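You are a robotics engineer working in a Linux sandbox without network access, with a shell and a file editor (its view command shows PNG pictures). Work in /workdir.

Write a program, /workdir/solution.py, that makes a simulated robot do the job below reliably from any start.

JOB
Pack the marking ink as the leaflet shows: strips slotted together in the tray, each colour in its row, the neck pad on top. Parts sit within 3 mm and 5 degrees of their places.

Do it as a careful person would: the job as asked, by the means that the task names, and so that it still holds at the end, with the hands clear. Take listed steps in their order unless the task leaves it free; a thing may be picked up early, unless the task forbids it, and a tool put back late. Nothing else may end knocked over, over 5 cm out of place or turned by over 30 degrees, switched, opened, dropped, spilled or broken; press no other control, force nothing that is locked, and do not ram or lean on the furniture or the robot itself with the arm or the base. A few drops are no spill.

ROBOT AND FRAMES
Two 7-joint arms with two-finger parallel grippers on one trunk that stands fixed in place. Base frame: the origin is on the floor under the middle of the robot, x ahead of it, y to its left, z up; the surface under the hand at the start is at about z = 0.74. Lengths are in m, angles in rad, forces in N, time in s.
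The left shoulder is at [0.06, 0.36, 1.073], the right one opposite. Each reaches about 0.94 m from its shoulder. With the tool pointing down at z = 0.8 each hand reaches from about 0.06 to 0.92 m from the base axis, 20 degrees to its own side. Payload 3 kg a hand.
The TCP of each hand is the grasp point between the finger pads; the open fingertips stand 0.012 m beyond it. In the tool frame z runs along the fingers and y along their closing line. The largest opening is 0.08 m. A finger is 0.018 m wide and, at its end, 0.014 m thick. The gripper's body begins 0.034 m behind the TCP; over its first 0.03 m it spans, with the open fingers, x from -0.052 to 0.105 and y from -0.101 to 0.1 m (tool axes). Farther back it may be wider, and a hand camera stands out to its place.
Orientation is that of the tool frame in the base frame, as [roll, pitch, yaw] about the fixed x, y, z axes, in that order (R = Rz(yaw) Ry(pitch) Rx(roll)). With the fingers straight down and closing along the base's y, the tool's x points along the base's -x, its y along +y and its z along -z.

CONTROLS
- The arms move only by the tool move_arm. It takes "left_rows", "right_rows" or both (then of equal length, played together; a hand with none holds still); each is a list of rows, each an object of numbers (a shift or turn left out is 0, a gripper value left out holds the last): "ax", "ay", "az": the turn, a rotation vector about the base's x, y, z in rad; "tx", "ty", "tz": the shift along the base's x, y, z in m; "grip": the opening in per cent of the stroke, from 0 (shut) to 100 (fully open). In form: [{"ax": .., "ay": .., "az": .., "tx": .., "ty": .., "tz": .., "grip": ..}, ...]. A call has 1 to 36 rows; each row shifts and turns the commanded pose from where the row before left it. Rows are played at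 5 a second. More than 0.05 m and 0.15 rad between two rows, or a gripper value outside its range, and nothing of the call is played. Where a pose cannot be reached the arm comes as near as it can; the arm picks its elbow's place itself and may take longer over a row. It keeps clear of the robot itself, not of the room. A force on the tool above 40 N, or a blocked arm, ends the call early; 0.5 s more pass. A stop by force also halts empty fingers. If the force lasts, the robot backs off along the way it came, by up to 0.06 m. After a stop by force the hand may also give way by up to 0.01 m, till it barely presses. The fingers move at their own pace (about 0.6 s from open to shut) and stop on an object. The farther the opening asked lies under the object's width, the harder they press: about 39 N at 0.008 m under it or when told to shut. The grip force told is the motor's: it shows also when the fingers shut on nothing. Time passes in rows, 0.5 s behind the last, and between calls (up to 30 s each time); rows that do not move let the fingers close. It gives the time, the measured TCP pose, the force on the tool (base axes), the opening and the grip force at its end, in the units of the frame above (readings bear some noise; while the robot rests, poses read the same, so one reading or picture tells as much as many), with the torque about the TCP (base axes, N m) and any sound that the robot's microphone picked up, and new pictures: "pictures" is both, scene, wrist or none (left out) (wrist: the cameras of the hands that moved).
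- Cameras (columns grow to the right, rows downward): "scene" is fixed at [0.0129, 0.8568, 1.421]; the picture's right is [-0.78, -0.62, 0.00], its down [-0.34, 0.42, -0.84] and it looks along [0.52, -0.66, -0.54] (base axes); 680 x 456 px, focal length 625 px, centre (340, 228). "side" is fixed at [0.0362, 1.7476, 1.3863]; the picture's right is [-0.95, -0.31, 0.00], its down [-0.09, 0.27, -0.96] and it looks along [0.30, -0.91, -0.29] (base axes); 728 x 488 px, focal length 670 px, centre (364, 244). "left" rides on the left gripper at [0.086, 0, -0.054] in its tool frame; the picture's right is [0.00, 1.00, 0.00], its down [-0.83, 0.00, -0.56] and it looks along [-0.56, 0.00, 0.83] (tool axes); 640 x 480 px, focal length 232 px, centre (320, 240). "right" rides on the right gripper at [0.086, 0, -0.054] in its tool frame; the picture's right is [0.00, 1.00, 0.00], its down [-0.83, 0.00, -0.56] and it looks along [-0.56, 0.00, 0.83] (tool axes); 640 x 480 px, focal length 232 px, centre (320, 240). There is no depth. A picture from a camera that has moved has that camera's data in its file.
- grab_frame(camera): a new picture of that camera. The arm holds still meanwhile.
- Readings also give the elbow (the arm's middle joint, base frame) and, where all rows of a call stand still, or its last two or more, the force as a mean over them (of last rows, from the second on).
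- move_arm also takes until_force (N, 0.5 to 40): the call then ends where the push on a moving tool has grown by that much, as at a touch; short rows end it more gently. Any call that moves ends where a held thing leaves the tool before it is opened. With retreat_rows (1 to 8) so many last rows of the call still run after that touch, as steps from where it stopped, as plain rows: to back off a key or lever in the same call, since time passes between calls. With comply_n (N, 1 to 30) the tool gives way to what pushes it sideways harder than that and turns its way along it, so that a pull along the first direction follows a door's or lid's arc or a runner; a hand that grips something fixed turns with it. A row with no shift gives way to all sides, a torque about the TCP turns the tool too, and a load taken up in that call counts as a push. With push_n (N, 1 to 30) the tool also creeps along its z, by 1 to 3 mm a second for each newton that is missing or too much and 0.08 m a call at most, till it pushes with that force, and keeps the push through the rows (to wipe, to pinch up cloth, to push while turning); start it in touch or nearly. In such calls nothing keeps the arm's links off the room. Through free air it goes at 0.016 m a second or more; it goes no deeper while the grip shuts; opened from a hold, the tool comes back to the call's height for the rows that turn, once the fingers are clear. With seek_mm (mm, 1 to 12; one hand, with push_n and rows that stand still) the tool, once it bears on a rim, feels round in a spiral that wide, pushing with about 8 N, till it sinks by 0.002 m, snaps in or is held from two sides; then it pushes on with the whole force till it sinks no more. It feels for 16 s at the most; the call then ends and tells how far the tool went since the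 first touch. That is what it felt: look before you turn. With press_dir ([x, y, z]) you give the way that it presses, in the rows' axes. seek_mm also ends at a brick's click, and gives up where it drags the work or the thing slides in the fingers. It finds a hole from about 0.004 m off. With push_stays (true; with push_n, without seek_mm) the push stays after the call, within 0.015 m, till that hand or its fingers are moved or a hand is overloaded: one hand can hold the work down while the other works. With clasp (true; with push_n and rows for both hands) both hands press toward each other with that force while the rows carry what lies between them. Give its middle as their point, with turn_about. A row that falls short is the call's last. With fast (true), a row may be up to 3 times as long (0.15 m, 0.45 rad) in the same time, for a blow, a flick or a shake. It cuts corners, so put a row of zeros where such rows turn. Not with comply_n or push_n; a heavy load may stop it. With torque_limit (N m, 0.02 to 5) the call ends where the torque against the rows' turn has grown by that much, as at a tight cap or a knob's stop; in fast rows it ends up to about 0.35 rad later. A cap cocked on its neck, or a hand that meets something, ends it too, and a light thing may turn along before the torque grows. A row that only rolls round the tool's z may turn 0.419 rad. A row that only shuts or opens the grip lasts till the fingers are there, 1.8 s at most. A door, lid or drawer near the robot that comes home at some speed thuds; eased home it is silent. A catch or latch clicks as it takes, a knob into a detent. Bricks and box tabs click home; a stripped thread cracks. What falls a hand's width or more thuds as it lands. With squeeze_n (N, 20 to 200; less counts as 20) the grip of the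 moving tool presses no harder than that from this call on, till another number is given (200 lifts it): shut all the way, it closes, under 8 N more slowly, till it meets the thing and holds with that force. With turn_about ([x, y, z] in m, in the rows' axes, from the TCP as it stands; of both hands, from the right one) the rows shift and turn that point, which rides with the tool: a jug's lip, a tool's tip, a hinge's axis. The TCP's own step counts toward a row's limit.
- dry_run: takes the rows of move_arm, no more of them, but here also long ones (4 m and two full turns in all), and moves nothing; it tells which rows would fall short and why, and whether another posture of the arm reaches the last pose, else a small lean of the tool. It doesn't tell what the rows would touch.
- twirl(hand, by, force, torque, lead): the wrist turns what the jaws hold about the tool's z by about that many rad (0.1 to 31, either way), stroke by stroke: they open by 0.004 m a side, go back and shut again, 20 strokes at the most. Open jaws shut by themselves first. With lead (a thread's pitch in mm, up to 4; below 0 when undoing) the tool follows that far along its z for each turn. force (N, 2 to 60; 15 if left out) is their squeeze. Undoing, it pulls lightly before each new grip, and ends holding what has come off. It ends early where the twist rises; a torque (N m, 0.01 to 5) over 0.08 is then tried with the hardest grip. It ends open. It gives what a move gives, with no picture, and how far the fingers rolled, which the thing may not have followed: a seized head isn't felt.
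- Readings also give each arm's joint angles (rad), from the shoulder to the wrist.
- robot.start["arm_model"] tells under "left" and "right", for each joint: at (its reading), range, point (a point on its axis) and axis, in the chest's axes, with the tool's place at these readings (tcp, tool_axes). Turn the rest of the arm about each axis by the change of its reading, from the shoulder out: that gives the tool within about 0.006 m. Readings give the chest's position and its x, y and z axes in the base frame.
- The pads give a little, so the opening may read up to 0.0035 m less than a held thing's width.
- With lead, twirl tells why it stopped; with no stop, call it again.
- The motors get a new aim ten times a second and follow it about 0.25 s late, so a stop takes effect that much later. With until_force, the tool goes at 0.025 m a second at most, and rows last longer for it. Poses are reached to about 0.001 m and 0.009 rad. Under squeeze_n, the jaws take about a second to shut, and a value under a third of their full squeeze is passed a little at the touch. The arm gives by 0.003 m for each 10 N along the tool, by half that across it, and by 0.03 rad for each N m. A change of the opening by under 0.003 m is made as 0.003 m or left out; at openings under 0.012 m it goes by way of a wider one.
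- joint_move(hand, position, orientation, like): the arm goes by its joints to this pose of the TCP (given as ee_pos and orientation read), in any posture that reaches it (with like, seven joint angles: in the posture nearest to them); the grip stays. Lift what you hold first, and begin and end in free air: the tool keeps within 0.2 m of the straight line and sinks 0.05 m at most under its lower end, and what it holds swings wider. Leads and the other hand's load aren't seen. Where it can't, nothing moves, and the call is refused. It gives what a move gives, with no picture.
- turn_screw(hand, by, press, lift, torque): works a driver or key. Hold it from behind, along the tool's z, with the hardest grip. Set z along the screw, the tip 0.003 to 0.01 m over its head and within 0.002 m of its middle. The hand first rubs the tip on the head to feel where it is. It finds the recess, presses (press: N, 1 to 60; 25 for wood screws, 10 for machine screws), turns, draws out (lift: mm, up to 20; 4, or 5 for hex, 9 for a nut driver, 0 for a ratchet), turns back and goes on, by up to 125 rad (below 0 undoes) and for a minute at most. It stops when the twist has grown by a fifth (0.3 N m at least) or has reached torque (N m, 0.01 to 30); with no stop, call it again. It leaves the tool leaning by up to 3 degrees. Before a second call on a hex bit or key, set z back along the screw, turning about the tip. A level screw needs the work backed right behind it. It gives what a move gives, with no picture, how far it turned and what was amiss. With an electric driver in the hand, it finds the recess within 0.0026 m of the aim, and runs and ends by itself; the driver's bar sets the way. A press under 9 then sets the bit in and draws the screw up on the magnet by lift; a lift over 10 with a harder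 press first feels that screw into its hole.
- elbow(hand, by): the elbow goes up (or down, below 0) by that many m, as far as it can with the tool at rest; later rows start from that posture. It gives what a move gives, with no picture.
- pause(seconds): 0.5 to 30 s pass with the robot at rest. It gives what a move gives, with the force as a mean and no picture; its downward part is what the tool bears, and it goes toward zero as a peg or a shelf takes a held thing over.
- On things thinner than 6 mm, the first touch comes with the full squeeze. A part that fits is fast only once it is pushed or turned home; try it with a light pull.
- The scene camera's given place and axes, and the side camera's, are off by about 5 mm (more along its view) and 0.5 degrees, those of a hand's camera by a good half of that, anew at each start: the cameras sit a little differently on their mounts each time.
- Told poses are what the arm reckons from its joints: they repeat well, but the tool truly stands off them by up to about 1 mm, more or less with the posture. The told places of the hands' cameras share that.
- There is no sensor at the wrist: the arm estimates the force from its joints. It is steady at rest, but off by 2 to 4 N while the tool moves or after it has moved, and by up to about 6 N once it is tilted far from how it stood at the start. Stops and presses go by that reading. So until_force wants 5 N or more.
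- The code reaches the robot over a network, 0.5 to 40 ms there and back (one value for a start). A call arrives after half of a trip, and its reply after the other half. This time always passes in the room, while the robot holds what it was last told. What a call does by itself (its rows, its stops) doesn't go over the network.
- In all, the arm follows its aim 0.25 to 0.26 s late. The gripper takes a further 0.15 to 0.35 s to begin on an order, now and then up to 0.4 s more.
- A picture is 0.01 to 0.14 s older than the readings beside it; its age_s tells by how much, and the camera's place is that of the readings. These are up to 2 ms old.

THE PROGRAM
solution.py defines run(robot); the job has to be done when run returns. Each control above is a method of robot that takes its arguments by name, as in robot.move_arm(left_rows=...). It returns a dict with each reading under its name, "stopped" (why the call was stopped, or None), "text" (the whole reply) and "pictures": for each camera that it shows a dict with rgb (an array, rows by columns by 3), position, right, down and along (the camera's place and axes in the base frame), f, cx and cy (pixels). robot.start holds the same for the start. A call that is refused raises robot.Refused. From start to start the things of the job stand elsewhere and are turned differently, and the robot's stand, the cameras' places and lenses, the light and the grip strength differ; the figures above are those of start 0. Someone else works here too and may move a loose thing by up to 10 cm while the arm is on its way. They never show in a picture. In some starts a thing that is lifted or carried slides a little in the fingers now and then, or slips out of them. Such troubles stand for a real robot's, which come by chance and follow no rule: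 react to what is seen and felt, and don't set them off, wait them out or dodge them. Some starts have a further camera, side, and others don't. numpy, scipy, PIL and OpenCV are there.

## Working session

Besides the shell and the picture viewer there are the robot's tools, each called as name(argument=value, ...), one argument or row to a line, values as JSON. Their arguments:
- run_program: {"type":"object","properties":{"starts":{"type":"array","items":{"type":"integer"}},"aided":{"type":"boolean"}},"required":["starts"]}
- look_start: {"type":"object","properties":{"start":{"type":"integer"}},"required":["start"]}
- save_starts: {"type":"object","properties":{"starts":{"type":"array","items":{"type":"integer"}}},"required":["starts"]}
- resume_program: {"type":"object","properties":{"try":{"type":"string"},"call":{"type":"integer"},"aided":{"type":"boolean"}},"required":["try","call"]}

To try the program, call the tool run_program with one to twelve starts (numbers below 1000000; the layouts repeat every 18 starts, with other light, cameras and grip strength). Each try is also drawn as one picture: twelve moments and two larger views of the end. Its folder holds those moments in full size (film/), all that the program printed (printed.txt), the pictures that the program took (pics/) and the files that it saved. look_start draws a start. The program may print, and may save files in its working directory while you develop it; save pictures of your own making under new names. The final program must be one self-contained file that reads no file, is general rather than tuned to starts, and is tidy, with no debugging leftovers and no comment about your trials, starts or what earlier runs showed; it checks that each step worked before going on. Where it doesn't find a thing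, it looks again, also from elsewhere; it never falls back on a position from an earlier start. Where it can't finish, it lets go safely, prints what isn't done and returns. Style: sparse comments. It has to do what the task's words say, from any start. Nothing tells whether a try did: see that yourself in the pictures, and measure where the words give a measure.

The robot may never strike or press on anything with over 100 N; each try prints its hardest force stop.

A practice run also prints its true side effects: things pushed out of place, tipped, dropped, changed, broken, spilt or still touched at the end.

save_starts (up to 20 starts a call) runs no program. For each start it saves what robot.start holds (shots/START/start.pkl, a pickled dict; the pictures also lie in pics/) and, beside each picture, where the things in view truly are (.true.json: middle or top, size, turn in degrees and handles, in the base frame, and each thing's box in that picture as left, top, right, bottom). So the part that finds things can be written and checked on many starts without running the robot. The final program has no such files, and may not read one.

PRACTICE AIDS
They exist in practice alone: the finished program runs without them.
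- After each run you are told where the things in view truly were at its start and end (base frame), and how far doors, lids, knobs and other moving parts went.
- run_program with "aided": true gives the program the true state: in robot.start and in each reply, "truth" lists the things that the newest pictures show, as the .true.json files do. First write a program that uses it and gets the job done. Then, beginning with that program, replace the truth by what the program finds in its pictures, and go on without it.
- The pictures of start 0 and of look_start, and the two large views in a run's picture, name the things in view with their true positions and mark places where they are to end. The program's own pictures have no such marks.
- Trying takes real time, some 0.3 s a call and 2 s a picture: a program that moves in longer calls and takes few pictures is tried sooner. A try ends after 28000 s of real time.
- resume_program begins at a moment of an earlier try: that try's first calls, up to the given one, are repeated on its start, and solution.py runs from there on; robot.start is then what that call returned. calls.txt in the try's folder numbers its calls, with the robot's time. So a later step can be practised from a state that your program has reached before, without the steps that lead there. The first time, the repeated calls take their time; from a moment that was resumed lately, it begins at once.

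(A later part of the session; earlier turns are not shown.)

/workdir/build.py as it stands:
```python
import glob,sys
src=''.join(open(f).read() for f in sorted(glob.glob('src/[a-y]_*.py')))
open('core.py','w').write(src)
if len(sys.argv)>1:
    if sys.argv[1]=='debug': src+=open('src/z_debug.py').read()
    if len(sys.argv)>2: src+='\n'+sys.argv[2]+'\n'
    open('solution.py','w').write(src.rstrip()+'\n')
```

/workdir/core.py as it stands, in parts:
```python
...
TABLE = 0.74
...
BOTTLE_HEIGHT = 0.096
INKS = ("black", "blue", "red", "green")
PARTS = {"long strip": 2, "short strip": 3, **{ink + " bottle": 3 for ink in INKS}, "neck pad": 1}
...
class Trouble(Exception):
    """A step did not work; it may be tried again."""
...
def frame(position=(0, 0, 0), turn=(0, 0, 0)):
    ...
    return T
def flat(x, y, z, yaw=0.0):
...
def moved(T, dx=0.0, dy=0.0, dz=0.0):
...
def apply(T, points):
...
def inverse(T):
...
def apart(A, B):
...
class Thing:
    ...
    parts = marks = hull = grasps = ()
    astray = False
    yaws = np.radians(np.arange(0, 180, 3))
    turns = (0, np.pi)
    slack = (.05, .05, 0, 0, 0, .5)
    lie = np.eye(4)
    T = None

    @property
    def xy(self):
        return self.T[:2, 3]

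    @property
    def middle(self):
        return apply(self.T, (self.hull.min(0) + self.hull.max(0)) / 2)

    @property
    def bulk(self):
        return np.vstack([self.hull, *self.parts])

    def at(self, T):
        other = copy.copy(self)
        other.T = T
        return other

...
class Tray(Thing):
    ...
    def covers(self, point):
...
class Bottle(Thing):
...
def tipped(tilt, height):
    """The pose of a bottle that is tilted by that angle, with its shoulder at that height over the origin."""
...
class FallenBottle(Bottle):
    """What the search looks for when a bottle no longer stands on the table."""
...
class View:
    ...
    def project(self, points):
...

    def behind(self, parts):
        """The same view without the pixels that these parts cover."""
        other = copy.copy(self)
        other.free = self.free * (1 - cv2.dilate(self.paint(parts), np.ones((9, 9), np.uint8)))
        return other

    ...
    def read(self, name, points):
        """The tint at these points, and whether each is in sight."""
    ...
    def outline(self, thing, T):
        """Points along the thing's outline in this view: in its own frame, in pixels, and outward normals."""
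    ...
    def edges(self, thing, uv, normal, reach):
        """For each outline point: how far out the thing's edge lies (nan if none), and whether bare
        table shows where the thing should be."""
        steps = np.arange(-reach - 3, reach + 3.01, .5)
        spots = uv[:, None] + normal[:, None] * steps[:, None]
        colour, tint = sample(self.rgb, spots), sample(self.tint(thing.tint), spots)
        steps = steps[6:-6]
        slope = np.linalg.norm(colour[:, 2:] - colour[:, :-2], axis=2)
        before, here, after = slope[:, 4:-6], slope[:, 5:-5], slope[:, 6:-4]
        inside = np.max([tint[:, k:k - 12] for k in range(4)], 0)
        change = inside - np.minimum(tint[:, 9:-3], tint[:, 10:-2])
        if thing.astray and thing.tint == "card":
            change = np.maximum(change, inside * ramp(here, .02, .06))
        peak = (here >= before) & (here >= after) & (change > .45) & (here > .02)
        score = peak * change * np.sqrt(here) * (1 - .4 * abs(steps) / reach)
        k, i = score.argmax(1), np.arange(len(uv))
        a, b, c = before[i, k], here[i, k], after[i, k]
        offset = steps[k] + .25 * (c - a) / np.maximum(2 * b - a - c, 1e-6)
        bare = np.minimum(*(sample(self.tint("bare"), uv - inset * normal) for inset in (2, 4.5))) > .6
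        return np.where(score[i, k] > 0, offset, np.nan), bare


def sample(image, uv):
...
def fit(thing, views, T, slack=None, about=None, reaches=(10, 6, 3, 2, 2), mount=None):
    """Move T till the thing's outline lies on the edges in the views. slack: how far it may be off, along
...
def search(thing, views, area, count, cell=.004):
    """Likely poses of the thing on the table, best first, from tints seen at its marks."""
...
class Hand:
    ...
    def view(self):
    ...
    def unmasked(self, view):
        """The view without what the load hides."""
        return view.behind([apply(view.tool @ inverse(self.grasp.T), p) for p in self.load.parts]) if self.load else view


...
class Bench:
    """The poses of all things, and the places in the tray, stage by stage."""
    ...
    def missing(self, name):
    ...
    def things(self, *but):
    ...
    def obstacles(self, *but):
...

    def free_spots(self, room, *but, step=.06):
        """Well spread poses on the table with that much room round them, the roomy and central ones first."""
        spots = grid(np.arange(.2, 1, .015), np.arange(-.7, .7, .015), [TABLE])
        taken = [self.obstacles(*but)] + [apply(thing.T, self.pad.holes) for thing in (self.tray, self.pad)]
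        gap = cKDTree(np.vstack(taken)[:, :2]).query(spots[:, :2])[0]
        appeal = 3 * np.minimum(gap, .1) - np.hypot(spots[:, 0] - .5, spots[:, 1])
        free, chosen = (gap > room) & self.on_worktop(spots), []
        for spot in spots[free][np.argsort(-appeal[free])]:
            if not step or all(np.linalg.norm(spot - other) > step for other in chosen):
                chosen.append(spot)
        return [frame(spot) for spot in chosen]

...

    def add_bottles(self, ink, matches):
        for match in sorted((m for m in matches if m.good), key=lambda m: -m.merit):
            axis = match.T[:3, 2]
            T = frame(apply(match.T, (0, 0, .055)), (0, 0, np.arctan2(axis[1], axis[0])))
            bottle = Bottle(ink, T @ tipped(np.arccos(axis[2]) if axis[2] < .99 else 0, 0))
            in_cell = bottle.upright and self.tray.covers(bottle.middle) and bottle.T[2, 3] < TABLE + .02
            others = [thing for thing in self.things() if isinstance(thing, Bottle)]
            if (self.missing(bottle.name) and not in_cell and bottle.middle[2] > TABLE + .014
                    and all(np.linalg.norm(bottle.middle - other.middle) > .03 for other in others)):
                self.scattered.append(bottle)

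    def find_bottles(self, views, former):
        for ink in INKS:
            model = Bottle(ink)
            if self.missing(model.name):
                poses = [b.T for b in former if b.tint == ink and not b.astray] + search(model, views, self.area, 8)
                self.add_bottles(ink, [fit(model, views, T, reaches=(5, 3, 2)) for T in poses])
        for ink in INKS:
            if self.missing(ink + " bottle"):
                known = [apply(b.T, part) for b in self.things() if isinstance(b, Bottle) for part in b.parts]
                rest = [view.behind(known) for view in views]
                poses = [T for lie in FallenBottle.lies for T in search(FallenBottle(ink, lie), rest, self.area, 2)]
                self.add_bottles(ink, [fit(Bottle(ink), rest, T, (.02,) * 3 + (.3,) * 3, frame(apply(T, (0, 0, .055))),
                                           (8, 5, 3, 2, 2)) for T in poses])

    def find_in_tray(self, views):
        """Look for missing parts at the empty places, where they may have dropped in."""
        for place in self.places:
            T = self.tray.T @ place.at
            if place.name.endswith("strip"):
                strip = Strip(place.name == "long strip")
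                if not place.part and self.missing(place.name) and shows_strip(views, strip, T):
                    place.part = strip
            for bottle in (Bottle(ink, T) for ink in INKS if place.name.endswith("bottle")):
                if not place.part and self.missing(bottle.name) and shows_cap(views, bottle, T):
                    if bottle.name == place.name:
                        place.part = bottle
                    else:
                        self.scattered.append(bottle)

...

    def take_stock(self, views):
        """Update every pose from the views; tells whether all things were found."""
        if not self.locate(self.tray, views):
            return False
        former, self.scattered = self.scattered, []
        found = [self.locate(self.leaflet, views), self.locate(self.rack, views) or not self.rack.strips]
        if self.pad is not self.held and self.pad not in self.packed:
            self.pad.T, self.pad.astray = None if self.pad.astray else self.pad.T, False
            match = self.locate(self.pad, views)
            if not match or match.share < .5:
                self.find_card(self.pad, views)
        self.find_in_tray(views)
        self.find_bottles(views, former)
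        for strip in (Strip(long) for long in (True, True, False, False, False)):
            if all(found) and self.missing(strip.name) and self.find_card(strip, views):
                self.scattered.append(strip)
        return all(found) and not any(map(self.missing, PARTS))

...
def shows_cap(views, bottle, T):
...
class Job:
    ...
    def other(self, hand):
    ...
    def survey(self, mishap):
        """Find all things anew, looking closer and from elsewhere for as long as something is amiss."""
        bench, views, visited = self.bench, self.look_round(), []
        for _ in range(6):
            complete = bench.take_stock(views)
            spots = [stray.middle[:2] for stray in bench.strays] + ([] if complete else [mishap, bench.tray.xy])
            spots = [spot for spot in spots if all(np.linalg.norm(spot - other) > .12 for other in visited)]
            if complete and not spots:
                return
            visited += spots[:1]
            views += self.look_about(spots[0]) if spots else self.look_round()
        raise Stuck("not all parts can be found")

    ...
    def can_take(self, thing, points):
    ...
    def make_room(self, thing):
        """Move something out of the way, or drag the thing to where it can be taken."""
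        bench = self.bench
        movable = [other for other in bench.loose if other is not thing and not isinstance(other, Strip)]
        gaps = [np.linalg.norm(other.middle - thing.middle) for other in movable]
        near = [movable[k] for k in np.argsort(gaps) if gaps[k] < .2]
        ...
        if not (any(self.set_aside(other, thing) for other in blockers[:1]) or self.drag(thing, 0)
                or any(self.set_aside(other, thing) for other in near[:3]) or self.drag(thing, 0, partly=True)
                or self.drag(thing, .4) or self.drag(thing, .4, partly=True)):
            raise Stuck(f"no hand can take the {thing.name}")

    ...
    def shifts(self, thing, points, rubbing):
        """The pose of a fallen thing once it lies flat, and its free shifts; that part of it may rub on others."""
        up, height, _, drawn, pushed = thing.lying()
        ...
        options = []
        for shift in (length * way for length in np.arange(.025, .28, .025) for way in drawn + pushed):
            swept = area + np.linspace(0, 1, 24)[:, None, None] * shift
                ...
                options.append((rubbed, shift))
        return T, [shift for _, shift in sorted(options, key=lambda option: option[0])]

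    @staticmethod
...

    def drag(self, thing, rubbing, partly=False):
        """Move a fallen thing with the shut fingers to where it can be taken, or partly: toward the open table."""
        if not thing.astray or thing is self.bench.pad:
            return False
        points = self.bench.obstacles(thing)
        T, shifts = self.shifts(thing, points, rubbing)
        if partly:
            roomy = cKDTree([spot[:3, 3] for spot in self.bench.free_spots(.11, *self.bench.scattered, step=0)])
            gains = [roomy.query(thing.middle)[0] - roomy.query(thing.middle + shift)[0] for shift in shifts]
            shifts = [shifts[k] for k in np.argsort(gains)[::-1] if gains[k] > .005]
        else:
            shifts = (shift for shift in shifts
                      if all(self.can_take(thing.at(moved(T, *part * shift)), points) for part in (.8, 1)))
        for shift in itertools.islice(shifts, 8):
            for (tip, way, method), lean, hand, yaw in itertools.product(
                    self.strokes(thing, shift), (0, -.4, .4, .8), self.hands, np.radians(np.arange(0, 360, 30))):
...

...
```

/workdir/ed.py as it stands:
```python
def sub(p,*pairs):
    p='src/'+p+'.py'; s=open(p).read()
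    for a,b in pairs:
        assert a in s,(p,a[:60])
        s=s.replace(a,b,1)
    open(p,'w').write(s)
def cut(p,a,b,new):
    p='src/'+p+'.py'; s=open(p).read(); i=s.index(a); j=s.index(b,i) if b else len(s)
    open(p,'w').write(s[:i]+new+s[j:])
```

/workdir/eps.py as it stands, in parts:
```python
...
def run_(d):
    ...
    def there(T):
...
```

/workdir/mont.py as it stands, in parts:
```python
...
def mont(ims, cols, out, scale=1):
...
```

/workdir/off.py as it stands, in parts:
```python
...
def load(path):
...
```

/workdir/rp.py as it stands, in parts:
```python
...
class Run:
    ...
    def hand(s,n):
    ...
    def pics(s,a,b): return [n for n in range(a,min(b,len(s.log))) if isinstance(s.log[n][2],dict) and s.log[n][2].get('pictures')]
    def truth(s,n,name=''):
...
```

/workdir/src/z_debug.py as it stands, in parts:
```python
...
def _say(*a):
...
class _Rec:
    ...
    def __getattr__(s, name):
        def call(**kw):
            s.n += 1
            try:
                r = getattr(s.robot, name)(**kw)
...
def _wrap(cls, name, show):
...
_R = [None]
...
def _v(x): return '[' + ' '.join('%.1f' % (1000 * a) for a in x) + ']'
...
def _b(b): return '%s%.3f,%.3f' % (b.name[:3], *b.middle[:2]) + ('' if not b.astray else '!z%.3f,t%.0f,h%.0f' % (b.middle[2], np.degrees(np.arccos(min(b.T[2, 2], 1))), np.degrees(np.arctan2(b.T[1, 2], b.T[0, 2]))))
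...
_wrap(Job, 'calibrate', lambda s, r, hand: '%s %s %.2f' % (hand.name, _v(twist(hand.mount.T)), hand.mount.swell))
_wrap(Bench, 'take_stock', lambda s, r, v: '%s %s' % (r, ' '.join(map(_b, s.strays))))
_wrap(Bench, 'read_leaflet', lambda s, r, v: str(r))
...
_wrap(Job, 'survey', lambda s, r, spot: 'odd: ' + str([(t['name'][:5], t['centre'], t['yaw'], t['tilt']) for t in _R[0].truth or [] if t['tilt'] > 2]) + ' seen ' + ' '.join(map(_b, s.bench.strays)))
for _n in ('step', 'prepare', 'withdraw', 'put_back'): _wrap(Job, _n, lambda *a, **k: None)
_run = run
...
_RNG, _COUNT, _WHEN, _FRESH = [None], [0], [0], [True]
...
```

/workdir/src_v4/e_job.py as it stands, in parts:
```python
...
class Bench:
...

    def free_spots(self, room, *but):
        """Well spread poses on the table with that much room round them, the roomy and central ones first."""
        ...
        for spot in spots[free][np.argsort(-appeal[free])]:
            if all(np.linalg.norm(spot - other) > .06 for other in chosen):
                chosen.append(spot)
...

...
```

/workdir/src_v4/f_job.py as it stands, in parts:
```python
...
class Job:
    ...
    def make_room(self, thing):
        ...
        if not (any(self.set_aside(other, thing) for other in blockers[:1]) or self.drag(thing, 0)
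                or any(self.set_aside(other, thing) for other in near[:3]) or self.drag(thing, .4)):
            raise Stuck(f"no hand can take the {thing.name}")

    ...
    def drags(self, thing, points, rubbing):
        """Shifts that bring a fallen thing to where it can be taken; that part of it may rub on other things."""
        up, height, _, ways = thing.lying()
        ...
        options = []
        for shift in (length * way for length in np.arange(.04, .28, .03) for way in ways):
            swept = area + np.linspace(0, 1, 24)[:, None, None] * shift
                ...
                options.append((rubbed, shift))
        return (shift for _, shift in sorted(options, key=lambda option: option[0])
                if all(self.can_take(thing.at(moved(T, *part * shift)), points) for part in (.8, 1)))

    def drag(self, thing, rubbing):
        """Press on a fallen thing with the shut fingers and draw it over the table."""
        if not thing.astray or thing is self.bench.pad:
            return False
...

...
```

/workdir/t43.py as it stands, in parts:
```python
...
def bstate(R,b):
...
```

```bash
cd /workdir && python - <<'E'
from ed import *
sub('f_job',('''    def drag(self, thing, rubbing, partly=False):
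        """Move a fallen thing with the shut fingers to where it can be taken, or partly: toward the open table."""
''','''    def drag(self, thing, rubbing):
        """Move a fallen thing with the shut fingers to where it can be taken."""
'''),
('''        T, shifts = self.shifts(thing, points, rubbing)
        if partly:
            roomy = cKDTree([spot[:3, 3] for spot in self.bench.free_spots(.11, *self.bench.scattered, step=0)])
            gains = [roomy.query(thing.middle)[0] - roomy.query(thing.middle + shift)[0] for shift in shifts]
            shifts = [shifts[k] for k in np.argsort(gains)[::-1] if gains[k] > .005]
        else:
            shifts = (shift for shift in shifts
                      if all(self.can_take(thing.at(moved(T, *part * shift)), points) for part in (.8, 1)))
        for shift in itertools.islice(shifts, 8):
''','''        for shift in itertools.islice(self.shifts(thing, points, rubbing), 12):
'''),
('''        return T, [shift for _, shift in sorted(options, key=lambda option: option[0])]
''','''        return (shift for _, shift in sorted(options, key=lambda option: option[0])
                if all(self.can_take(thing.at(moved(T, *part * shift)), points) for part in (.8, 1)))
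'''),
('''"""The pose of a fallen thing once it lies flat, and its free shifts; that part of it may rub on others."""''',
 '''"""Shifts that bring a fallen thing to where it can be taken; that part of it may rub on other things."""'''),
('for length in np.arange(.025, .28, .025) for way','for length in np.arange(.04, .28, .03) for way'),
(''' or self.drag(thing, 0, partly=True)
                or self.drag(thing, .4) or self.drag(thing, .4, partly=True)):''',''' or self.drag(thing, .4)):'''))
sub('e_job',('''    def free_spots(self, room, *but, step=.06):''','''    def free_spots(self, room, *but):'''),
('''            if not step or all(np.linalg.norm(spot - other) > step for other in chosen):''','''            if all(np.linalg.norm(spot - other) > .06 for other in chosen):'''))
E
python build.py; cat > t54.py <<'E'
# replay bottle finding on the surveys of batch 017
from t43 import *
import core,multiprocessing as mp,glob
def surveys():
    for d in sorted(glob.glob('runs/017_*')):
        L=open(d+'/dbg.txt').read().split('\n'); a=None
        for l in L:
            if l.startswith('!! TROUBLE'): a=int(l.split()[2]); ends=[]
            if a and ' take_stock' in l: ends.append(int(l.split()[0]))
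            if a and ' survey' in l: yield d[5:],a,ends; a=None
def test(arg):
    d,a,ends=arg; R=run_(d); out=[]
    if R.log[ends[-1]][2][R.hand(ends[-1])+'_grip_force']>5: return ''
    B,odd=bstate(R,ends[-1]+1); tr=R.truth(ends[-1],'bottle')
    B.scattered=[]
    for e in ends[:3]:
        V=[R.view(n) for n in R.pics(a+1,e+1)]; t0=time.time(); ok=B.take_stock(V)
        bad=[(s.tint,s.middle.round(2).tolist(),s.astray) for s in B.scattered if s.tint!='green' and min(np.linalg.norm(s.middle-t['centre'])+(s.astray!=(t['tilt']>5 or t['centre'][2]>.79)) for t in tr)>.006]
        out.append('%d:%s%s %.0fs'%(len(V),' '.join('-'+k[:3] for k in PARTS if B.missing(k)) or 'ok',bad or '',time.time()-t0))
    return '%s %d n%d  %s'%(d[-2:],a,len(odd),' | '.join(out))
if __name__=='__main__':
    S=[s for s in surveys() if not(s[0].endswith('51') and s[1]>300) and not(s[0].endswith('48') and (s[1]>260 or s[1]<120))]
    with mp.Pool(2) as p: print('\n'.join(filter(None,p.map(test,S,2))))
E
time OMP_NUM_THREADS=1 python t54.py
```

```text
45 88 n0  4:ok 1s
45 111 n0  4:ok 1s
45 189 n1  4:ok 2s | 15:ok 9s
45 257 n0  4:ok 1s
46 205 n0  4:ok 1s
46 242 n0  4:ok 0s
46 266 n0  4:ok 0s
48 146 n1  4:-bla -red 4s | 12:ok[('black', [0.77, 0.03, 0.76], True)] 9s | 19:ok 16s
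48 228 n1  4:ok[('black', [0.47, -0.46, 0.84], True)] 4s | 15:-bla 12s | 25:-bla 21s
51 100 n1  4:-red 6s | 13:ok 12s
51 131 n2  4:ok 4s | 13:-bla 13s | 22:ok 19s
51 189 n2  4:-red[('black', [0.78, 0.68, 0.84], True)] 5s | 13:ok[('black', [0.78, 0.68, 0.84], True)] 19s | 20:-bla 18s
51 271 n2  4:ok 4s | 13:-bla -blu 20s | 22:ok[('blue', [0.38, -0.19, 0.79], np.True_)] 30s
56 135 n1  4:-blu 3s | 15:ok 11s
56 167 n1  4:ok 3s | 15:ok 12s
56 281 n1  4:ok[('red', [0.74, 0.01, 0.79], np.True_)] 0s | 12:ok 7s | 23:ok 15s
56 348 n0  4:-red 3s
56 372 n0  4:ok 1s
61 111 n0  4:-blu 4s | 12:ok 6s
real	2m35.173s
user	4m59.340s
sys	0m4.442s
```

```bash
cd /workdir && python - <<'E'
from ed import *
cut('e_job','''    def add_bottles(self''','''    def find_in_tray(self''','''    def add_bottles(self, ink, matches):
        for match in sorted((m for m in matches if m.good), key=lambda m: -m.merit):
            axis, shoulder = match.T[:3, 2], apply(match.T, (0, 0, .055))
            if axis[2] > .99 and shoulder[2] < TABLE + .063:
                shoulder[2] = TABLE + .055
            T = frame(shoulder, (0, 0, np.arctan2(axis[1], axis[0])))
            bottle = Bottle(ink, T @ tipped(np.arccos(axis[2]) if axis[2] < .99 else 0, 0))
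            hull, others = apply(bottle.T, bottle.hull), [thing for thing in self.things() if isinstance(thing, Bottle)]
            in_cell = bottle.upright and self.tray.covers(bottle.middle) and bottle.T[2, 3] < TABLE + .02
            borne = hull[:, 2].min() < TABLE + .008 or cKDTree(self.obstacles()).query(hull)[0].min() < .02
            if (self.missing(bottle.name) and borne and not in_cell and bottle.middle[2] > TABLE + .014
                    and all(np.linalg.norm(bottle.middle - other.middle) > .03 for other in others)):
                self.scattered.append(bottle)

    def find_bottles(self, views, former):
        for ink in INKS:
            model = Bottle(ink)
            if self.missing(model.name):
                poses = [b.T for b in former if b.tint == ink and not b.astray] + search(model, views, self.area, 8)
                self.add_bottles(ink, [fit(model, views, T, reaches=(5, 3, 2)) for T in poses])
        for ink in INKS:
            if self.missing(ink + " bottle"):
                self.add_bottles(ink, self.match_fallen(ink, views, [b.T for b in former if b.tint == ink]))

    def match_fallen(self, ink, views, poses):
        """Matches for a bottle in any pose, from what the known bottles and, for a low one, the tray leave in sight."""
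        known = [apply(b.T, part) for b in self.things() if isinstance(b, Bottle) for part in b.parts]
        high = [view.behind(known) for view in views]
        low = [view.behind([apply(self.tray.T, self.tray.bulk)]) for view in high]

        def sights(T):
            return low if apply(T, (0, 0, .055))[2] % TABLE < .03 else high

        poses = poses + [T for lie in FallenBottle.lies for T in search(FallenBottle(ink, lie), sights(lie), self.area, 3)]
        return [fit(Bottle(ink), sights(T), T, (.02,) * 3 + (.3,) * 3, frame(apply(T, (0, 0, .055))), (8, 5, 3, 2, 2))
                for T in poses]

''')
sub('e_job',('''        def sights(T):
            return low if apply(T, (0, 0, .055))[2] % TABLE < .03 else high

        poses = poses + [T for lie in FallenBottle.lies for T in search(FallenBottle(ink, lie), sights(lie), self.area, 3)]
        return [fit(Bottle(ink), sights(T), T, (.02,) * 3 + (.3,) * 3, frame(apply(T, (0, 0, .055))), (8, 5, 3, 2, 2))
                for T in poses]
''','''        poses = poses + search(FallenBottle(ink, FallenBottle.lies[0]), low, self.area, 5)
        poses += [T for lie in FallenBottle.lies for T in search(FallenBottle(ink, lie), high, self.area, 2)]
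        shoulders = [frame(apply(T, (0, 0, .055))) for T in poses]
        return [fit(Bottle(ink), low if at[2, 3] < TABLE + .03 else high, T, (.02,) * 3 + (.3,) * 3, at, (8, 5, 3, 2, 2))
                for T, at in zip(poses, shoulders)]
'''))
s=open('t54.py').read()
s=s.replace("""V=[R.view(n) for n in R.pics(a+1,e+1)]; t0=time.time(); ok=B.take_stock(V)""","""V=[R.view(n) for n in R.pics(a+1,e+1)]; t0=time.time(); M.clear(); ok=B.take_stock(V)
        for ink,ms in M:
            for good in (1,0):
                c=[m for m in ms if (min(np.linalg.norm(apply(m.T,(0,0,.048))-t['centre'])+(ink not in t['name']) for t in tr)<.005)==good and (good or m.good)]
                if c: m=max(c,key=lambda m:m.merit); out.append('%s%s h%d s%.2f c%.2f'%('T' if good else 'F',ink[:3],m.hits,m.share,m.clash))""")
s=s.replace("def test(arg)","""M=[]; _mf=Bench.match_fallen
def mf(s,ink,*a): r=_mf(s,ink,*a); M.append((ink,r)); return r
Bench.match_fallen=mf
def test(arg)""").replace("    B.scattered=[]\n","    B.scattered=[b for b in B.scattered if b.tint=='green' or min(np.linalg.norm(b.middle-t['centre']) for t in tr)<.01]\n    if not odd: return ''\n")
s=s.replace("S=[s for s","S=[(d,a-1,[R_.pics(a,b)[3],b-1]) for d,a,b in EPS for R_ in [run_(d)]]+[s for s")
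open('t54.py','w').write(s)
E
python build.py;time OMP_NUM_THREADS=1 python t54.py
```

```text
t1 83 n1  Tbla h63 s0.78 c0.05 | Fbla h21 s0.36 c0.00 | 4:ok 4s | Tbla h192 s0.83 c0.02 | Fbla h28 s0.64 c0.00 | 8:ok 9s
t5 171 n1  Tred h49 s0.98 c0.00 | Fred h46 s0.87 c0.00 | 4:ok 3s | Tred h161 s0.90 c0.00 | 8:ok 6s
t7 145 n1  Tred h104 s0.90 c0.05 | 4:ok 4s | Tred h285 s0.90 c0.01 | 8:ok 7s
10 149 n1  Tblu h154 s0.86 c0.04 | 4:ok 4s | Tblu h228 s0.82 c0.06 | 8:ok 6s
10 144 n1  Tblu h129 s0.92 c0.00 | 4:ok 3s | Tblu h381 s0.88 c0.01 | 9:ok 8s
t7 153 n1  Tblu h128 s0.83 c0.02 | Fblu h66 s0.44 c0.20 | 4:ok 4s | Tblu h575 s0.83 c0.02 | 14:ok 11s
15 105 n1  Tbla h99 s0.68 c0.01 | 4:ok 4s | Tbla h375 s0.81 c0.01 | Fbla h35 s0.37 c0.00 | 9:ok 8s
15 127 n2  Tbla h59 s0.76 c0.00 | Tred h0 s0.00 c0.00 | 4:-red 6s | Tbla h389 s0.74 c0.02 | 14:ok 12s
15 185 n1  Tbla h86 s0.70 c0.05 | Fbla h29 s0.58 c0.00 | Tred h0 s0.00 c1.00 | 4:-red 5s | Tbla h88 s0.73 c0.05 | Fbla h22 s0.55 c0.00 | Tred h0 s0.00 c0.00 | 9:-red 12s
15 207 n1  Tbla h87 s0.71 c0.05 | Fbla h23 s0.68 c0.00 | Tred h0 s0.00 c1.00 | 4:-red 6s | Tbla h124 s0.67 c0.05 | Fbla h24 s0.55 c0.00 | Tred h0 s0.00 c0.00 | 9:-red 14s
45 189 n1  Tred h100 s0.80 c0.01 | Fred h55 s0.54 c0.27 | 4:ok 3s | Tred h617 s0.76 c0.01 | 15:ok 12s
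48 146 n1  Tbla h18 s0.51 c0.10 | Tred h0 s0.00 c0.00 | 4:-bla -red 7s | Tbla h23 s0.64 c0.08 | 12:ok 10s | Tbla h257 s0.76 c0.03 | 19:ok 19s
48 228 n1  Tbla h54 s0.76 c0.04 | Fbla h22 s0.38 c0.00 | 4:ok 3s | Tbla h153 s0.63 c0.08 | 15:ok 14s | Tbla h369 s0.68 c0.07 | 25:ok 23s
51 100 n1  Tbla h69 s0.81 c0.03 | Fbla h21 s0.48 c0.00 | Tred h0 s0.00 c1.00 | 4:-red 7s | Tbla h517 s0.79 c0.01 | Fbla h21 s0.48 c0.00 | 13:ok 14s
51 131 n2  Tbla h105 s0.63 c0.03 | 4:ok 5s | Tbla h583 s0.79 c0.01 | 13:ok 15s | Tbla h985 s0.74 c0.01 | 22:ok 22s
51 189 n2  Tbla h66 s0.78 c0.01 | Fbla h21 s0.49 c0.00 | Tred h0 s0.00 c1.00 | 4:-bla -red 7s | Tbla h530 s0.81 c0.01 | Fbla h21 s0.49 c0.00 | Tblu h133 s0.41 c0.04 | 13:-bla 21s | Tbla h528 s0.81 c0.01 | Tblu h133 s0.41 c0.04 | 20:-bla 33s
51 271 n2  Tbla h93 s0.58 c0.02 | 4:ok 4s | Tbla h543 s0.74 c0.01 | Tblu h76 s0.34 c0.05 | 13:-blu 22s | Tbla h587 s0.63 c0.02 | Tblu h108 s0.41 c0.03 | 22:ok 34s
56 135 n1  Tblu h67 s0.78 c0.08 | 4:ok 4s | Tblu h541 s0.83 c0.04 | 15:ok 13s
56 167 n1  Tblu h146 s0.90 c0.03 | 4:ok 4s | Tblu h677 s0.84 c0.02 | 15:ok 14s
56 281 n1  4:ok[('red', [0.74, 0.01, 0.79], np.True_)] 1s | Tred h350 s0.86 c0.01 | Fred h23 s0.46 c0.08 | 12:ok 9s | Tred h912 s0.81 c0.01 | Fred h23 s0.46 c0.08 | 23:ok 15s
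real	4m18.434s
user	7m49.463s
sys	0m7.705s
```

```bash
cd /workdir && python - <<'E'
from ed import *
cut('e_job','''    def find_bottles(self''','''    def find_in_tray(self''','''    def find_bottles(self, views, former):
        for ink, model in ((ink, Bottle(ink)) for ink in INKS):
            if self.missing(model.name):
                poses = [b.T for b in former if b.tint == ink and not b.astray] + search(model, views, self.area, 8)
                self.add_bottles(ink, [fit(model, views, T, reaches=(5, 3, 2)) for T in poses])
        for ink in INKS:
            for _ in range(self.missing(ink + " bottle")):
                count = len(self.scattered)
                self.add_bottles(ink, self.match_hidden(ink, views, [b.T for b in former if b.tint == ink]))
                if len(self.scattered) == count or not self.missing(ink + " bottle"):
                    break

    def match_hidden(self, ink, views, poses):
        """Matches for a bottle in any pose, from what the known bottles and the tray leave in sight."""
        bottles, model, matches = [thing for thing in self.things() if isinstance(thing, Bottle)], Bottle(ink), []
        high = [view.behind(bottles) for view in views]
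        low = [view.behind([self.tray]) for view in high]
        poses = poses + search(model, low, self.area, 2) + search(FallenBottle(ink, FallenBottle.lies[0]), low, self.area, 4)
        poses += [T for lie in FallenBottle.lies for T in search(FallenBottle(ink, lie), high, self.area, 2)]
        for T in poses:
            middle = model.at(T).middle
            if all(np.linalg.norm(middle - bottle.middle) > .025 for bottle in bottles):
                cover = bottles + [self.tray] * (not self.tray.covers(middle) and middle[2] < TABLE + .055)
                rest = [view.behind([c for c in cover if view.distance(c.middle) < view.distance(middle)]) for view in views]
                matches.append(fit(model, rest, T, (.02,) * 3 + (.3,) * 3, frame(apply(T, (0, 0, .055))), (8, 5, 3, 2, 2)))
        return [match for match in matches if match.hits > 40]

''')
sub('e_job',('''            for bottle in (Bottle(ink, T) for ink in INKS if place.name.endswith("bottle")):
                if not place.part and self.missing(bottle.name) and shows_cap(views, bottle, T):
''','''            steep = [view for view in views if view.T[2, 3] - TABLE - BOTTLE_HEIGHT > .75 * view.distance(T[:3, 3] + (0, 0, .09))]
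            for bottle in (Bottle(ink, T) for ink in INKS if steep and place.name.endswith("bottle")):
                if not place.part and self.missing(bottle.name) and shows_cap(steep, bottle, T):
'''))
sub('c_see',('''    def behind(self, parts):
        """The same view without the pixels that these parts cover."""
        other = copy.copy(self)
''','''    def distance(self, point):
        return np.linalg.norm(point - self.T[:3, 3])

    def behind(self, things):
        """The same view without the pixels that these things cover."""
        other, parts = copy.copy(self), [apply(thing.T, part) for thing in things for part in thing.parts]
'''))
sub('d_hand',('''view.behind([apply(view.tool @ inverse(self.grasp.T), p) for p in self.load.parts]) if''','''view.behind([self.load.at(view.tool @ inverse(self.grasp.T))]) if'''))
E
grep -n "behind(" src/*.py
```

```text
src/c_see.py:58:    def behind(self, things):
src/d_hand.py:218:        return view.behind([self.load.at(view.tool @ inverse(self.grasp.T))]) if self.load else view
src/e_job.py:123:        high = [view.behind(bottles) for view in views]
src/e_job.py:124:        low = [view.behind([self.tray]) for view in high]
src/e_job.py:131:                rest = [view.behind([c for c in cover if view.distance(c.middle) < view.distance(middle)]) for view in views]
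src/f_job.py:295:            view = view.behind([apply(other.T, other.bulk) for other in self.bench.things()])
src/f_job.py:357:            base = fit(bench.tray, [v.behind([apply(thing.T, thing.bulk)]) for v in views], bench.tray.T)
```

```bash
cd /workdir && python - <<'E'
from ed import *
sub('c_see',('''    def behind(self, things):
        """The same view without the pixels that these things cover."""
        other, parts = copy.copy(self), [apply(thing.T, part) for thing in things for part in thing.parts]
''','''    def behind(self, parts):
        """The same view without the pixels that these convex parts cover."""
        other = copy.copy(self)
'''))
sub('d_hand',('''        return view.behind([self.load.at(view.tool @ inverse(self.grasp.T))]) if self.load else view
''','''        if not self.load:
            return view
        return view.behind([apply(view.tool @ inverse(self.grasp.T), part) for part in self.load.parts])
'''))
sub('b_things',('''    def at(self, T):''','''    @property
    def body(self):
        return apply(self.T, self.bulk)

    def at(self, T):'''))
sub('e_job',('view.behind(bottles)','view.behind([bottle.body for bottle in bottles])'),('view.behind([self.tray])','view.behind([self.tray.body])'),
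('''                rest = [view.behind([c for c in cover if view.distance(c.middle) < view.distance(middle)]) for view in views]
''','''                cover = [(thing.middle, thing.body) for thing in cover]
                rest = [view.behind([body for at, body in cover if view.distance(at) < view.distance(middle)]) for view in views]
'''))
sub('f_job',('[apply(other.T, other.bulk) for other in self.bench.things()]','[other.body for other in self.bench.things()]'),('[apply(thing.T, thing.bulk)]','[thing.body]'))
s=open('t54.py').read().replace('match_fallen','match_hidden')
open('t54.py','w').write(s)
E
python build.py;time OMP_NUM_THREADS=1 python t54.py
```

```text
multiprocessing.pool.RemoteTraceback: 
"""
Traceback (most recent call last):
  File "/workdir/t54.py", line 21, in test
    V=[R.view(n) for n in R.pics(a+1,e+1)]; t0=time.time(); M.clear(); ok=B.take_stock(V)
                                                                          ~~~~~~~~~~~~^^^
  File "/workdir/core.py", line 1090, in take_stock
    self.find_bottles(views, former)
    ~~~~~~~~~~~~~~~~~^^^^^^^^^^^^^^^
  File "/workdir/core.py", line 1023, in find_bottles
    self.add_bottles(ink, self.match_hidden(ink, views, [b.T for b in former if b.tint == ink]))
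                          ~~~~~~~~~~~~~~~~~^^^^^^^^^^^^^^^^^^^^^^^^^^^^^^^^^^^^^^^^^^^^^^^^^^^^
  File "/workdir/t54.py", line 12, in mf
    def mf(s,ink,*a): r=_mf(s,ink,*a); M.append((ink,r)); return r
                        ~~~^^^^^^^^^^
  File "/workdir/core.py", line 1037, in match_hidden
    cover = bottles + [self.tray] * (not self.tray.covers(middle) and middle[2] < TABLE + .055)
                      ~~~~~~~~~~~~^~~~~~~~~~~~~~~~~~~~~~~~~~~~~~~~~~~~~~~~~~~~~~~~~~~~~~~~~~~~~
TypeError: can't multiply sequence by non-int of type 'numpy.bool'
"""

The above exception was the direct cause of the following exception:

Traceback (most recent call last):
  File "/workdir/t54.py", line 31, in <module>
    with mp.Pool(2) as p: print('\n'.join(filter(None,p.map(test,S,2))))
                                                      ~~~~~^^^^^^^^^^
TypeError: can't multiply sequence by non-int of type 'numpy.bool'

real	0m19.870s
user	0m33.975s
sys	0m1.848s
```

```bash
cd /workdir && python - <<'E'
from ed import *
sub('e_job',('''                cover = bottles + [self.tray] * (not self.tray.covers(middle) and middle[2] < TABLE + .055)
                cover = [(thing.middle, thing.body) for thing in cover]
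''','''                raised = self.tray.covers(middle) or middle[2] > TABLE + .055
                cover = [(thing.middle, thing.body) for thing in (bottles if raised else [self.tray, *bottles])]
'''))
E
python build.py;time OMP_NUM_THREADS=1 python t54.py | sed 's/ c0\.0[0-9]//g'
```

```text
t1 83 n1  Tbla h69 s0.78 | 4:ok 4s | Tbla h207 s0.84 | 8:ok 7s
t5 171 n1  Tred h49 s0.98 | Fred h46 s0.87 | 4:ok 3s | Tred h161 s0.90 | 8:ok 6s
t7 145 n1  Tred h109 s0.92 | 4:ok 4s | Tred h294 s0.90 | 8:ok 7s
10 149 n1  Tblu h161 s0.87 | 4:ok 3s | Tblu h231 s0.83 | 8:ok 6s
10 144 n1  Tblu h128 s0.91 | 4:ok 3s | Tblu h378 s0.89 | 9:ok 7s
t7 153 n1  Tblu h131 s0.83 | 4:ok 3s | Tblu h580 s0.83 | 14:ok 10s
15 105 n1  Tbla h105 s0.70 | 4:ok 4s | Tbla h381 s0.81 | 9:ok 8s
15 127 n2  Tbla h59 s0.77 | 4:-red 6s | Tbla h389 s0.74 | 14:ok 13s
15 185 n1  Tbla h86 s0.72 | 4:-bla -red 9s | Tbla h86 s0.72 | Tbla h42 s0.53 | 9:-bla -red 21s
15 207 n1  Tbla h87 s0.71 | Tbla h43 s0.58 | 4:-bla -red 10s | Tbla h136 s0.69 | Tbla h43 s0.58 | 9:-bla -red 23s
45 189 n1  Tred h100 s0.80 | Fred h55 s0.54 c0.27 | 4:ok 4s | Tred h617 s0.76 | 15:ok 14s
48 146 n1  4:-bla -red 8s | 12:-bla 12s | Tbla h293 s0.69 | 19:ok 23s
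48 228 n1  Tbla h57 s0.59 | 4:ok 5s | Tbla h165 s0.55 | 15:ok 18s | Tbla h383 s0.64 | 25:ok 24s
51 100 n1  Tbla h69 s0.83 | 4:-red 6s | Tbla h517 s0.79 | 13:ok 14s
51 131 n2  Tbla h102 s0.62 | 4:ok 6s | Tbla h588 s0.80 | 13:ok 15s | Tbla h984 s0.74 | 22:ok 22s
51 189 n2  Tbla h66 s0.78 | 4:-bla -red 8s | Tbla h530 s0.81 | Tblu h124 s0.39 | 13:-bla 32s | Tbla h528 s0.81 | Tblu h124 s0.39 | 20:-bla 47s
51 271 n2  Tbla h68 s0.65 | 4:ok 5s | Tbla h544 s0.74 | Tblu h76 s0.34 | 13:-blu 26s | Tbla h591 s0.64 | Tblu h111 s0.43 | 22:ok 34s
56 135 n1  Tblu h72 s0.82 | 4:ok 4s | Tblu h596 s0.83 | 15:ok 14s
56 167 n1  Tblu h159 s0.89 | 4:ok 4s | Tblu h689 s0.83 | 15:ok 13s
56 281 n1  Tred h118 s0.80 | 4:ok 2s | Tred h350 s0.86 | 12:ok 7s | Tred h912 s0.81 | 23:ok 17s
real	4m51.380s
user	8m53.388s
sys	0m10.373s
```

```bash
cd /workdir && cat > t55.py <<'E'
from t43 import *
def crops(R,ns,t,z=3,S=50):
    out=[]
    for n in ns:
        v=R.view(n); c=v.project(t.middle[None])[0].round().astype(int)
        if not(0<c[0]<640 and 0<c[1]<440): continue
        im=cv2.resize(cv2.copyMakeBorder(img(v),S,S,S,S,0)[c[1]:c[1]+2*S,c[0]:c[0]+2*S],None,fx=z,fy=z)
        own,uv,nm=v.outline(t,t.T); off,bare=v.edges(t,uv,nm,2)
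        for p,o,b in zip(uv,off,bare): cv2.circle(im,tuple(((p-c+S+.5)*z).astype(int).tolist()),1,(0,255,0) if abs(o)<1 else (0,0,255) if b else (0,255,255),-1)
        cv2.putText(im,str(n),(2,14),0,.5,(0,0,255),1); out.append(im)
    return out
if __name__=='__main__':
    R=run_('017_start51'); ns=R.pics(190,216)
    a=crops(R,ns,Bottle('black',flat(.711,-.005,TABLE,np.radians(-148))@tipped(np.pi/2,.02)@frame((0,0,.007))),2,45)
    b=crops(R,ns,Bottle('blue',flat(.38,-.19,TABLE)),2,45); print(len(a),len(b))
    mont((a+[a[0]*0]*11)[:11]+b[:11],11,'v/a.png')
E
python t55.py
```

```text
12 6
```

View /workdir/v/a.png

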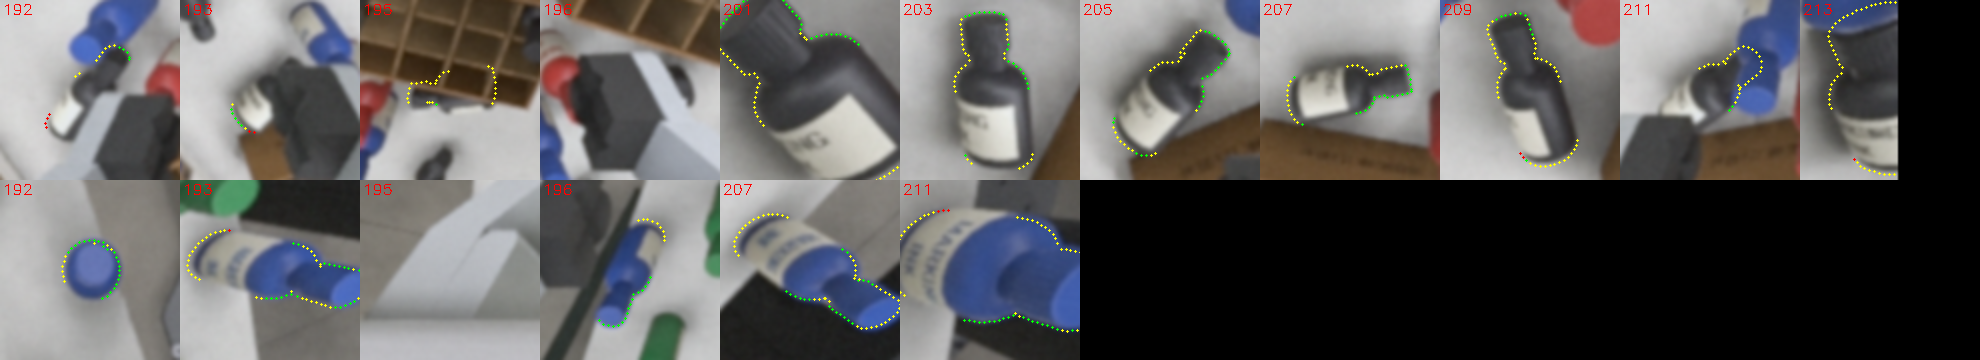

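```bash
cd /workdir && cat > t56.py <<'E'
from t55 import *
R=run_('017_start51'); ns=R.pics(190,216); V=[R.view(n) for n in ns]
bl=Bottle('black',flat(.711,-.005,TABLE,np.radians(-148))@tipped(np.pi/2,.02)@frame((0,0,.007)))
m=fit(bl,V,bl.T,(.02,)*3+(.3,)*3,frame(bl.middle),(8,5,3,2,2)); print('black',m.hits,m.share,m.clash); bl.T=m.T
bu=Bottle('blue',flat(.38,-.19,TABLE)); m=fit(bu,V,bu.T,reaches=(5,3,2)); print('blue',m.hits,m.share,m.clash,m.T[:3,3]); bu.T=m.T
for t in (bl,bu):
    o=[]
    for n,v in zip(ns,V):
        own,uv,nm=v.outline(t,t.T); off,bare=v.edges(t,uv,nm,2)
        if len(own): o.append('%d:%d/%d/%d'%(n,np.sum(abs(off)<1.1),np.isfinite(off).sum(),len(own)))
    print(*o)
B,_=bstate(R,216)
print([(Bottle('black',T).middle[:2].round(2).tolist()) for T in search(FallenBottle('black',FallenBottle.lies[0]),[v.behind([B.tray.body]) for v in V],B.area,8)])
v=V[ns.index(207)]; out=[]
for n in (203,205,207,209):
    v=V[ns.index(n)]; c=v.project(bl.middle[None])[0].round().astype(int); L=np.log(v.rgb+.03).mean(2)
    P=apply(bl.T,[(0,0,.06),(0,0,.085),(0,.024,.08),(0,-.024,.08),(0,0,.115),(0,.028,.03),(0,-.028,.03)]); print(n,sample(L,v.project(P)).round(2))
E
python t56.py
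```

```text
black 258 0.48134328358208955 0.04797047970479705
blue 101 0.3226837060702875 0.07339449541284404 [ 0.37857109 -0.19024735  0.74      ]
192:10/12/16 193:6/7/10 195:0/5/28 199:18/19/42 201:52/61/96 203:32/32/54 205:34/36/55 207:25/30/46 209:36/36/58 211:2/2/29 213:8/8/42 215:36/40/60
192:29/30/30 193:39/45/63 196:14/21/26 199:14/16/34 207:28/34/65 211:33/41/95
[[0.73, -0.17], [0.73, -0.18], [0.71, -0.01], [0.59, -0.6], [0.44, 0.67], [0.55, -0.59], [0.54, -0.6], [0.71, 0.03]]
203 [-1.46 -1.25 -0.46 -0.21 -0.52 -0.8  -0.41]
205 [-1.55 -1.38 -0.94 -0.33 -0.63 -1.08 -1.05]
207 [-1.49 -1.23 -0.84 -0.17 -0.34 -0.95 -0.9 ]
209 [-1.39 -1.24 -0.34 -0.49 -0.58 -0.34 -0.83]
```

```bash
cd /workdir && python - <<'E'
from ed import *
sub('c_see',('''        if thing.astray and thing.tint == "card":
''','''        if thing.astray and thing.tint in ("card", "black"):
'''),
('''    @property
    def merit(self):''','''    @property
    def fair(self):
        """Enough for a thing that is expected there."""
        return self.good or self.hits >= 20 and self.share > .22 and self.clash < .15

    @property
    def merit(self):'''))
sub('e_job',('''for match in sorted((m for m in matches if m.good), key=lambda m: -m.merit):''','''for match in sorted(matches, key=lambda m: -m.merit):'''),
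('''                poses = [b.T for b in former if b.tint == ink and not b.astray] + search(model, views, self.area, 8)
                self.add_bottles(ink, [fit(model, views, T, reaches=(5, 3, 2)) for T in poses])
''','''                old, new = ([fit(model, views, T, reaches=(5, 3, 2)) for T in poses] for poses in (
                    [b.T for b in former if b.tint == ink and not b.astray], search(model, views, self.area, 8)))
                self.add_bottles(ink, [m for m in old if m.fair] + [m for m in new if m.good])
'''),
('''matches.append(fit(model, rest, T,''','''matches.append(fit(model.at(T), rest, T,'''),
('''if match.hits > 40]''','''if match.good and match.hits > 40]'''))
E
python build.py; sed -i 's/^    B.scattered=\[b for b.*/    B.scattered=[b for b in B.scattered if b.tint=="green"]+[Bottle(t["name"].split()[0],flat(*t["centre"][:2],TABLE)) for t in tr if t["tilt"]<3 and t["centre"][2]<.79 and t["name"].split()[0] in INKS[:3]]/' t54.py; time OMP_NUM_THREADS=1 python t54.py | sed 's/ c0\.0[0-9]//g'
```

```text
t1 83 n1  Tbla h68 s0.76 | 4:ok 4s | Tbla h220 s0.91 | 8:ok 8s
t5 171 n1  Tred h49 s0.98 | Fred h46 s0.87 | 4:ok 4s | Tred h161 s0.90 | 8:ok 5s
t7 145 n1  Tred h109 s0.92 | 4:ok 4s | Tred h294 s0.90 | 8:ok 7s
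10 149 n1  Tblu h161 s0.87 | 4:ok 4s | Tblu h231 s0.83 | 8:ok 5s
10 144 n1  Tblu h128 s0.91 | 4:ok 3s | Tblu h378 s0.89 | 9:ok 8s
t7 153 n1  Tblu h131 s0.83 | 4:ok 4s | Tblu h580 s0.83 | 14:ok 11s
15 105 n1  Tbla h117 s0.79 | 4:ok 4s | Tbla h416 s0.90 | 9:ok 9s
15 127 n2  Tbla h85 s0.77 | 4:-bla -red 9s | Tbla h442 s0.84 | 14:ok 16s
15 185 n1  Tbla h97 s0.82 | 4:-bla -red 8s | Tbla h98 s0.82 | Tbla h41 s0.52 | 9:-bla -red 19s
15 207 n1  Tbla h97 s0.80 | Tbla h42 s0.57 | 4:-bla -red 10s | Tbla h162 s0.84 | Tbla h42 s0.58 | 9:-bla -red 22s
45 189 n1  Tred h100 s0.80 | Fred h55 s0.54 c0.27 | 4:ok 4s | Tred h617 s0.76 | 15:ok 13s
48 146 n1  4:-bla -red 7s | 12:-bla 13s | Tbla h364 s0.86 | 19:ok 21s
48 228 n1  Tbla h77 s0.79 | 4:ok 4s | Tbla h204 s0.69 | 15:ok 16s | Tbla h452 s0.74 | 25:ok 25s
51 100 n1  Tbla h72 s0.85 | 4:-red 7s | Tbla h559 s0.85 | 13:ok 15s
51 131 n2  Tbla h90 s0.85 | 4:ok 6s | Tbla h620 s0.84 | 13:ok 16s | Tbla h1124 s0.84 | 22:ok 23s
51 189 n2  Tbla h71 s0.86 | 4:-bla -red 10s | Tbla h586 s0.90 | 13:ok 16s | Tbla h586 s0.90 | 20:ok 23s
51 271 n2  Tbla h95 s0.90 | 4:ok 4s | Tbla h595 s0.82 | 13:ok 16s | Tbla h678 s0.73 | 22:ok 26s
56 135 n1  Tblu h72 s0.82 | 4:ok 4s | Tblu h596 s0.83 | 15:ok 12s
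56 167 n1  Tblu h158 s0.89 | 4:ok 4s | Tblu h689 s0.83 | 15:ok 15s
56 281 n1  Tred h118 s0.80 | 4:ok 3s | Tred h350 s0.86 | 12:ok 9s | Tred h912 s0.81 | 23:ok 17s
real	4m26.537s
user	8m10.646s
sys	0m9.623s
```

```bash
cd /workdir && python - <<'E'
from ed import *
sub('e_job',('''    def take_stock(self, views):
        """Update every pose from the views; tells whether all things were found."""
''','''    def take_stock(self, views, former=()):
        """Update every pose from the views; tells whether all things were found. Bottles are sought first
        where they were last seen, and where the former ones stood."""
'''),
('''        former, self.scattered = self.scattered, []
''','''        former, self.scattered = [*self.scattered, *former], []
'''))
sub('f_job',('''        for _ in range(6):
            complete = bench.take_stock(views)
            spots = [stray.middle[:2] for stray in bench.strays] + ([] if complete else [mishap, bench.tray.xy])
''','''        former = bench.scattered
        for _ in range(7):
            complete = bench.take_stock(views, [thing for thing in former if thing not in bench.scattered])
            spots = [stray.middle[:2] for stray in bench.strays]
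            if not complete:
                spots += [mishap] + [thing.middle[:2] for thing in former if bench.missing(thing.name) and all(
                    apart(thing.T, other.T) > .02 for other in bench.scattered)] + [bench.tray.xy]
'''))
sub('z_debug',("_wrap(Bench, 'take_stock', lambda s, r, v:","_wrap(Bench, 'take_stock', lambda s, r, *v:"),
("for _n in ('step',","_wrap(Hand, 'unwind', lambda s, r: 'UNWOUND' if _R[0].last == 'joint_move' else '')\nfor _n in ('step',"),
("            s.n += 1\n","            s.n += 1; s.last = name\n"))
s=open('src/z_debug.py').read()
s+='''
# force a push or a wipe on a lying bottle, once for each bottle
_FORCE = [None]
_choose = Job.choose
def _choose2(job, things, targets=None):
    if _FORCE[0] and len(things) and any(t.astray for t in things) and not getattr(job, 'forced', 0) == _COUNT[0]:
        job.forced = _COUNT[0]; st = next(t for t in things if t.astray); ly = Bottle.lying
        Bottle.lying = lambda s: (*ly(s)[:3], *([[], ly(s)[4]] if _COUNT[0] % 2 else [ly(s)[3], []]))
        _say('   sound FORCE MOVE', _COUNT[0] % 2, _b(st))
        try: r = job.drag(st, 0)
        finally: Bottle.lying = ly
        if r: raise Trouble('forced drop')
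    return _choose(job, things, targets)
Job.choose = _choose2
for _n in ('push', 'wipe'): _wrap(Hand, _n, lambda s, r, start, way: 'SHOVE way %s' % _v(way))
'''
open('src/z_debug.py','w').write(s)
E
python build.py; python build.py debug "_DROPS,_MAX,_UPTO,_FORCE[0]={'bottle':.6},3,10,1"; python -c "import solution"
```

```text
(no output)
```

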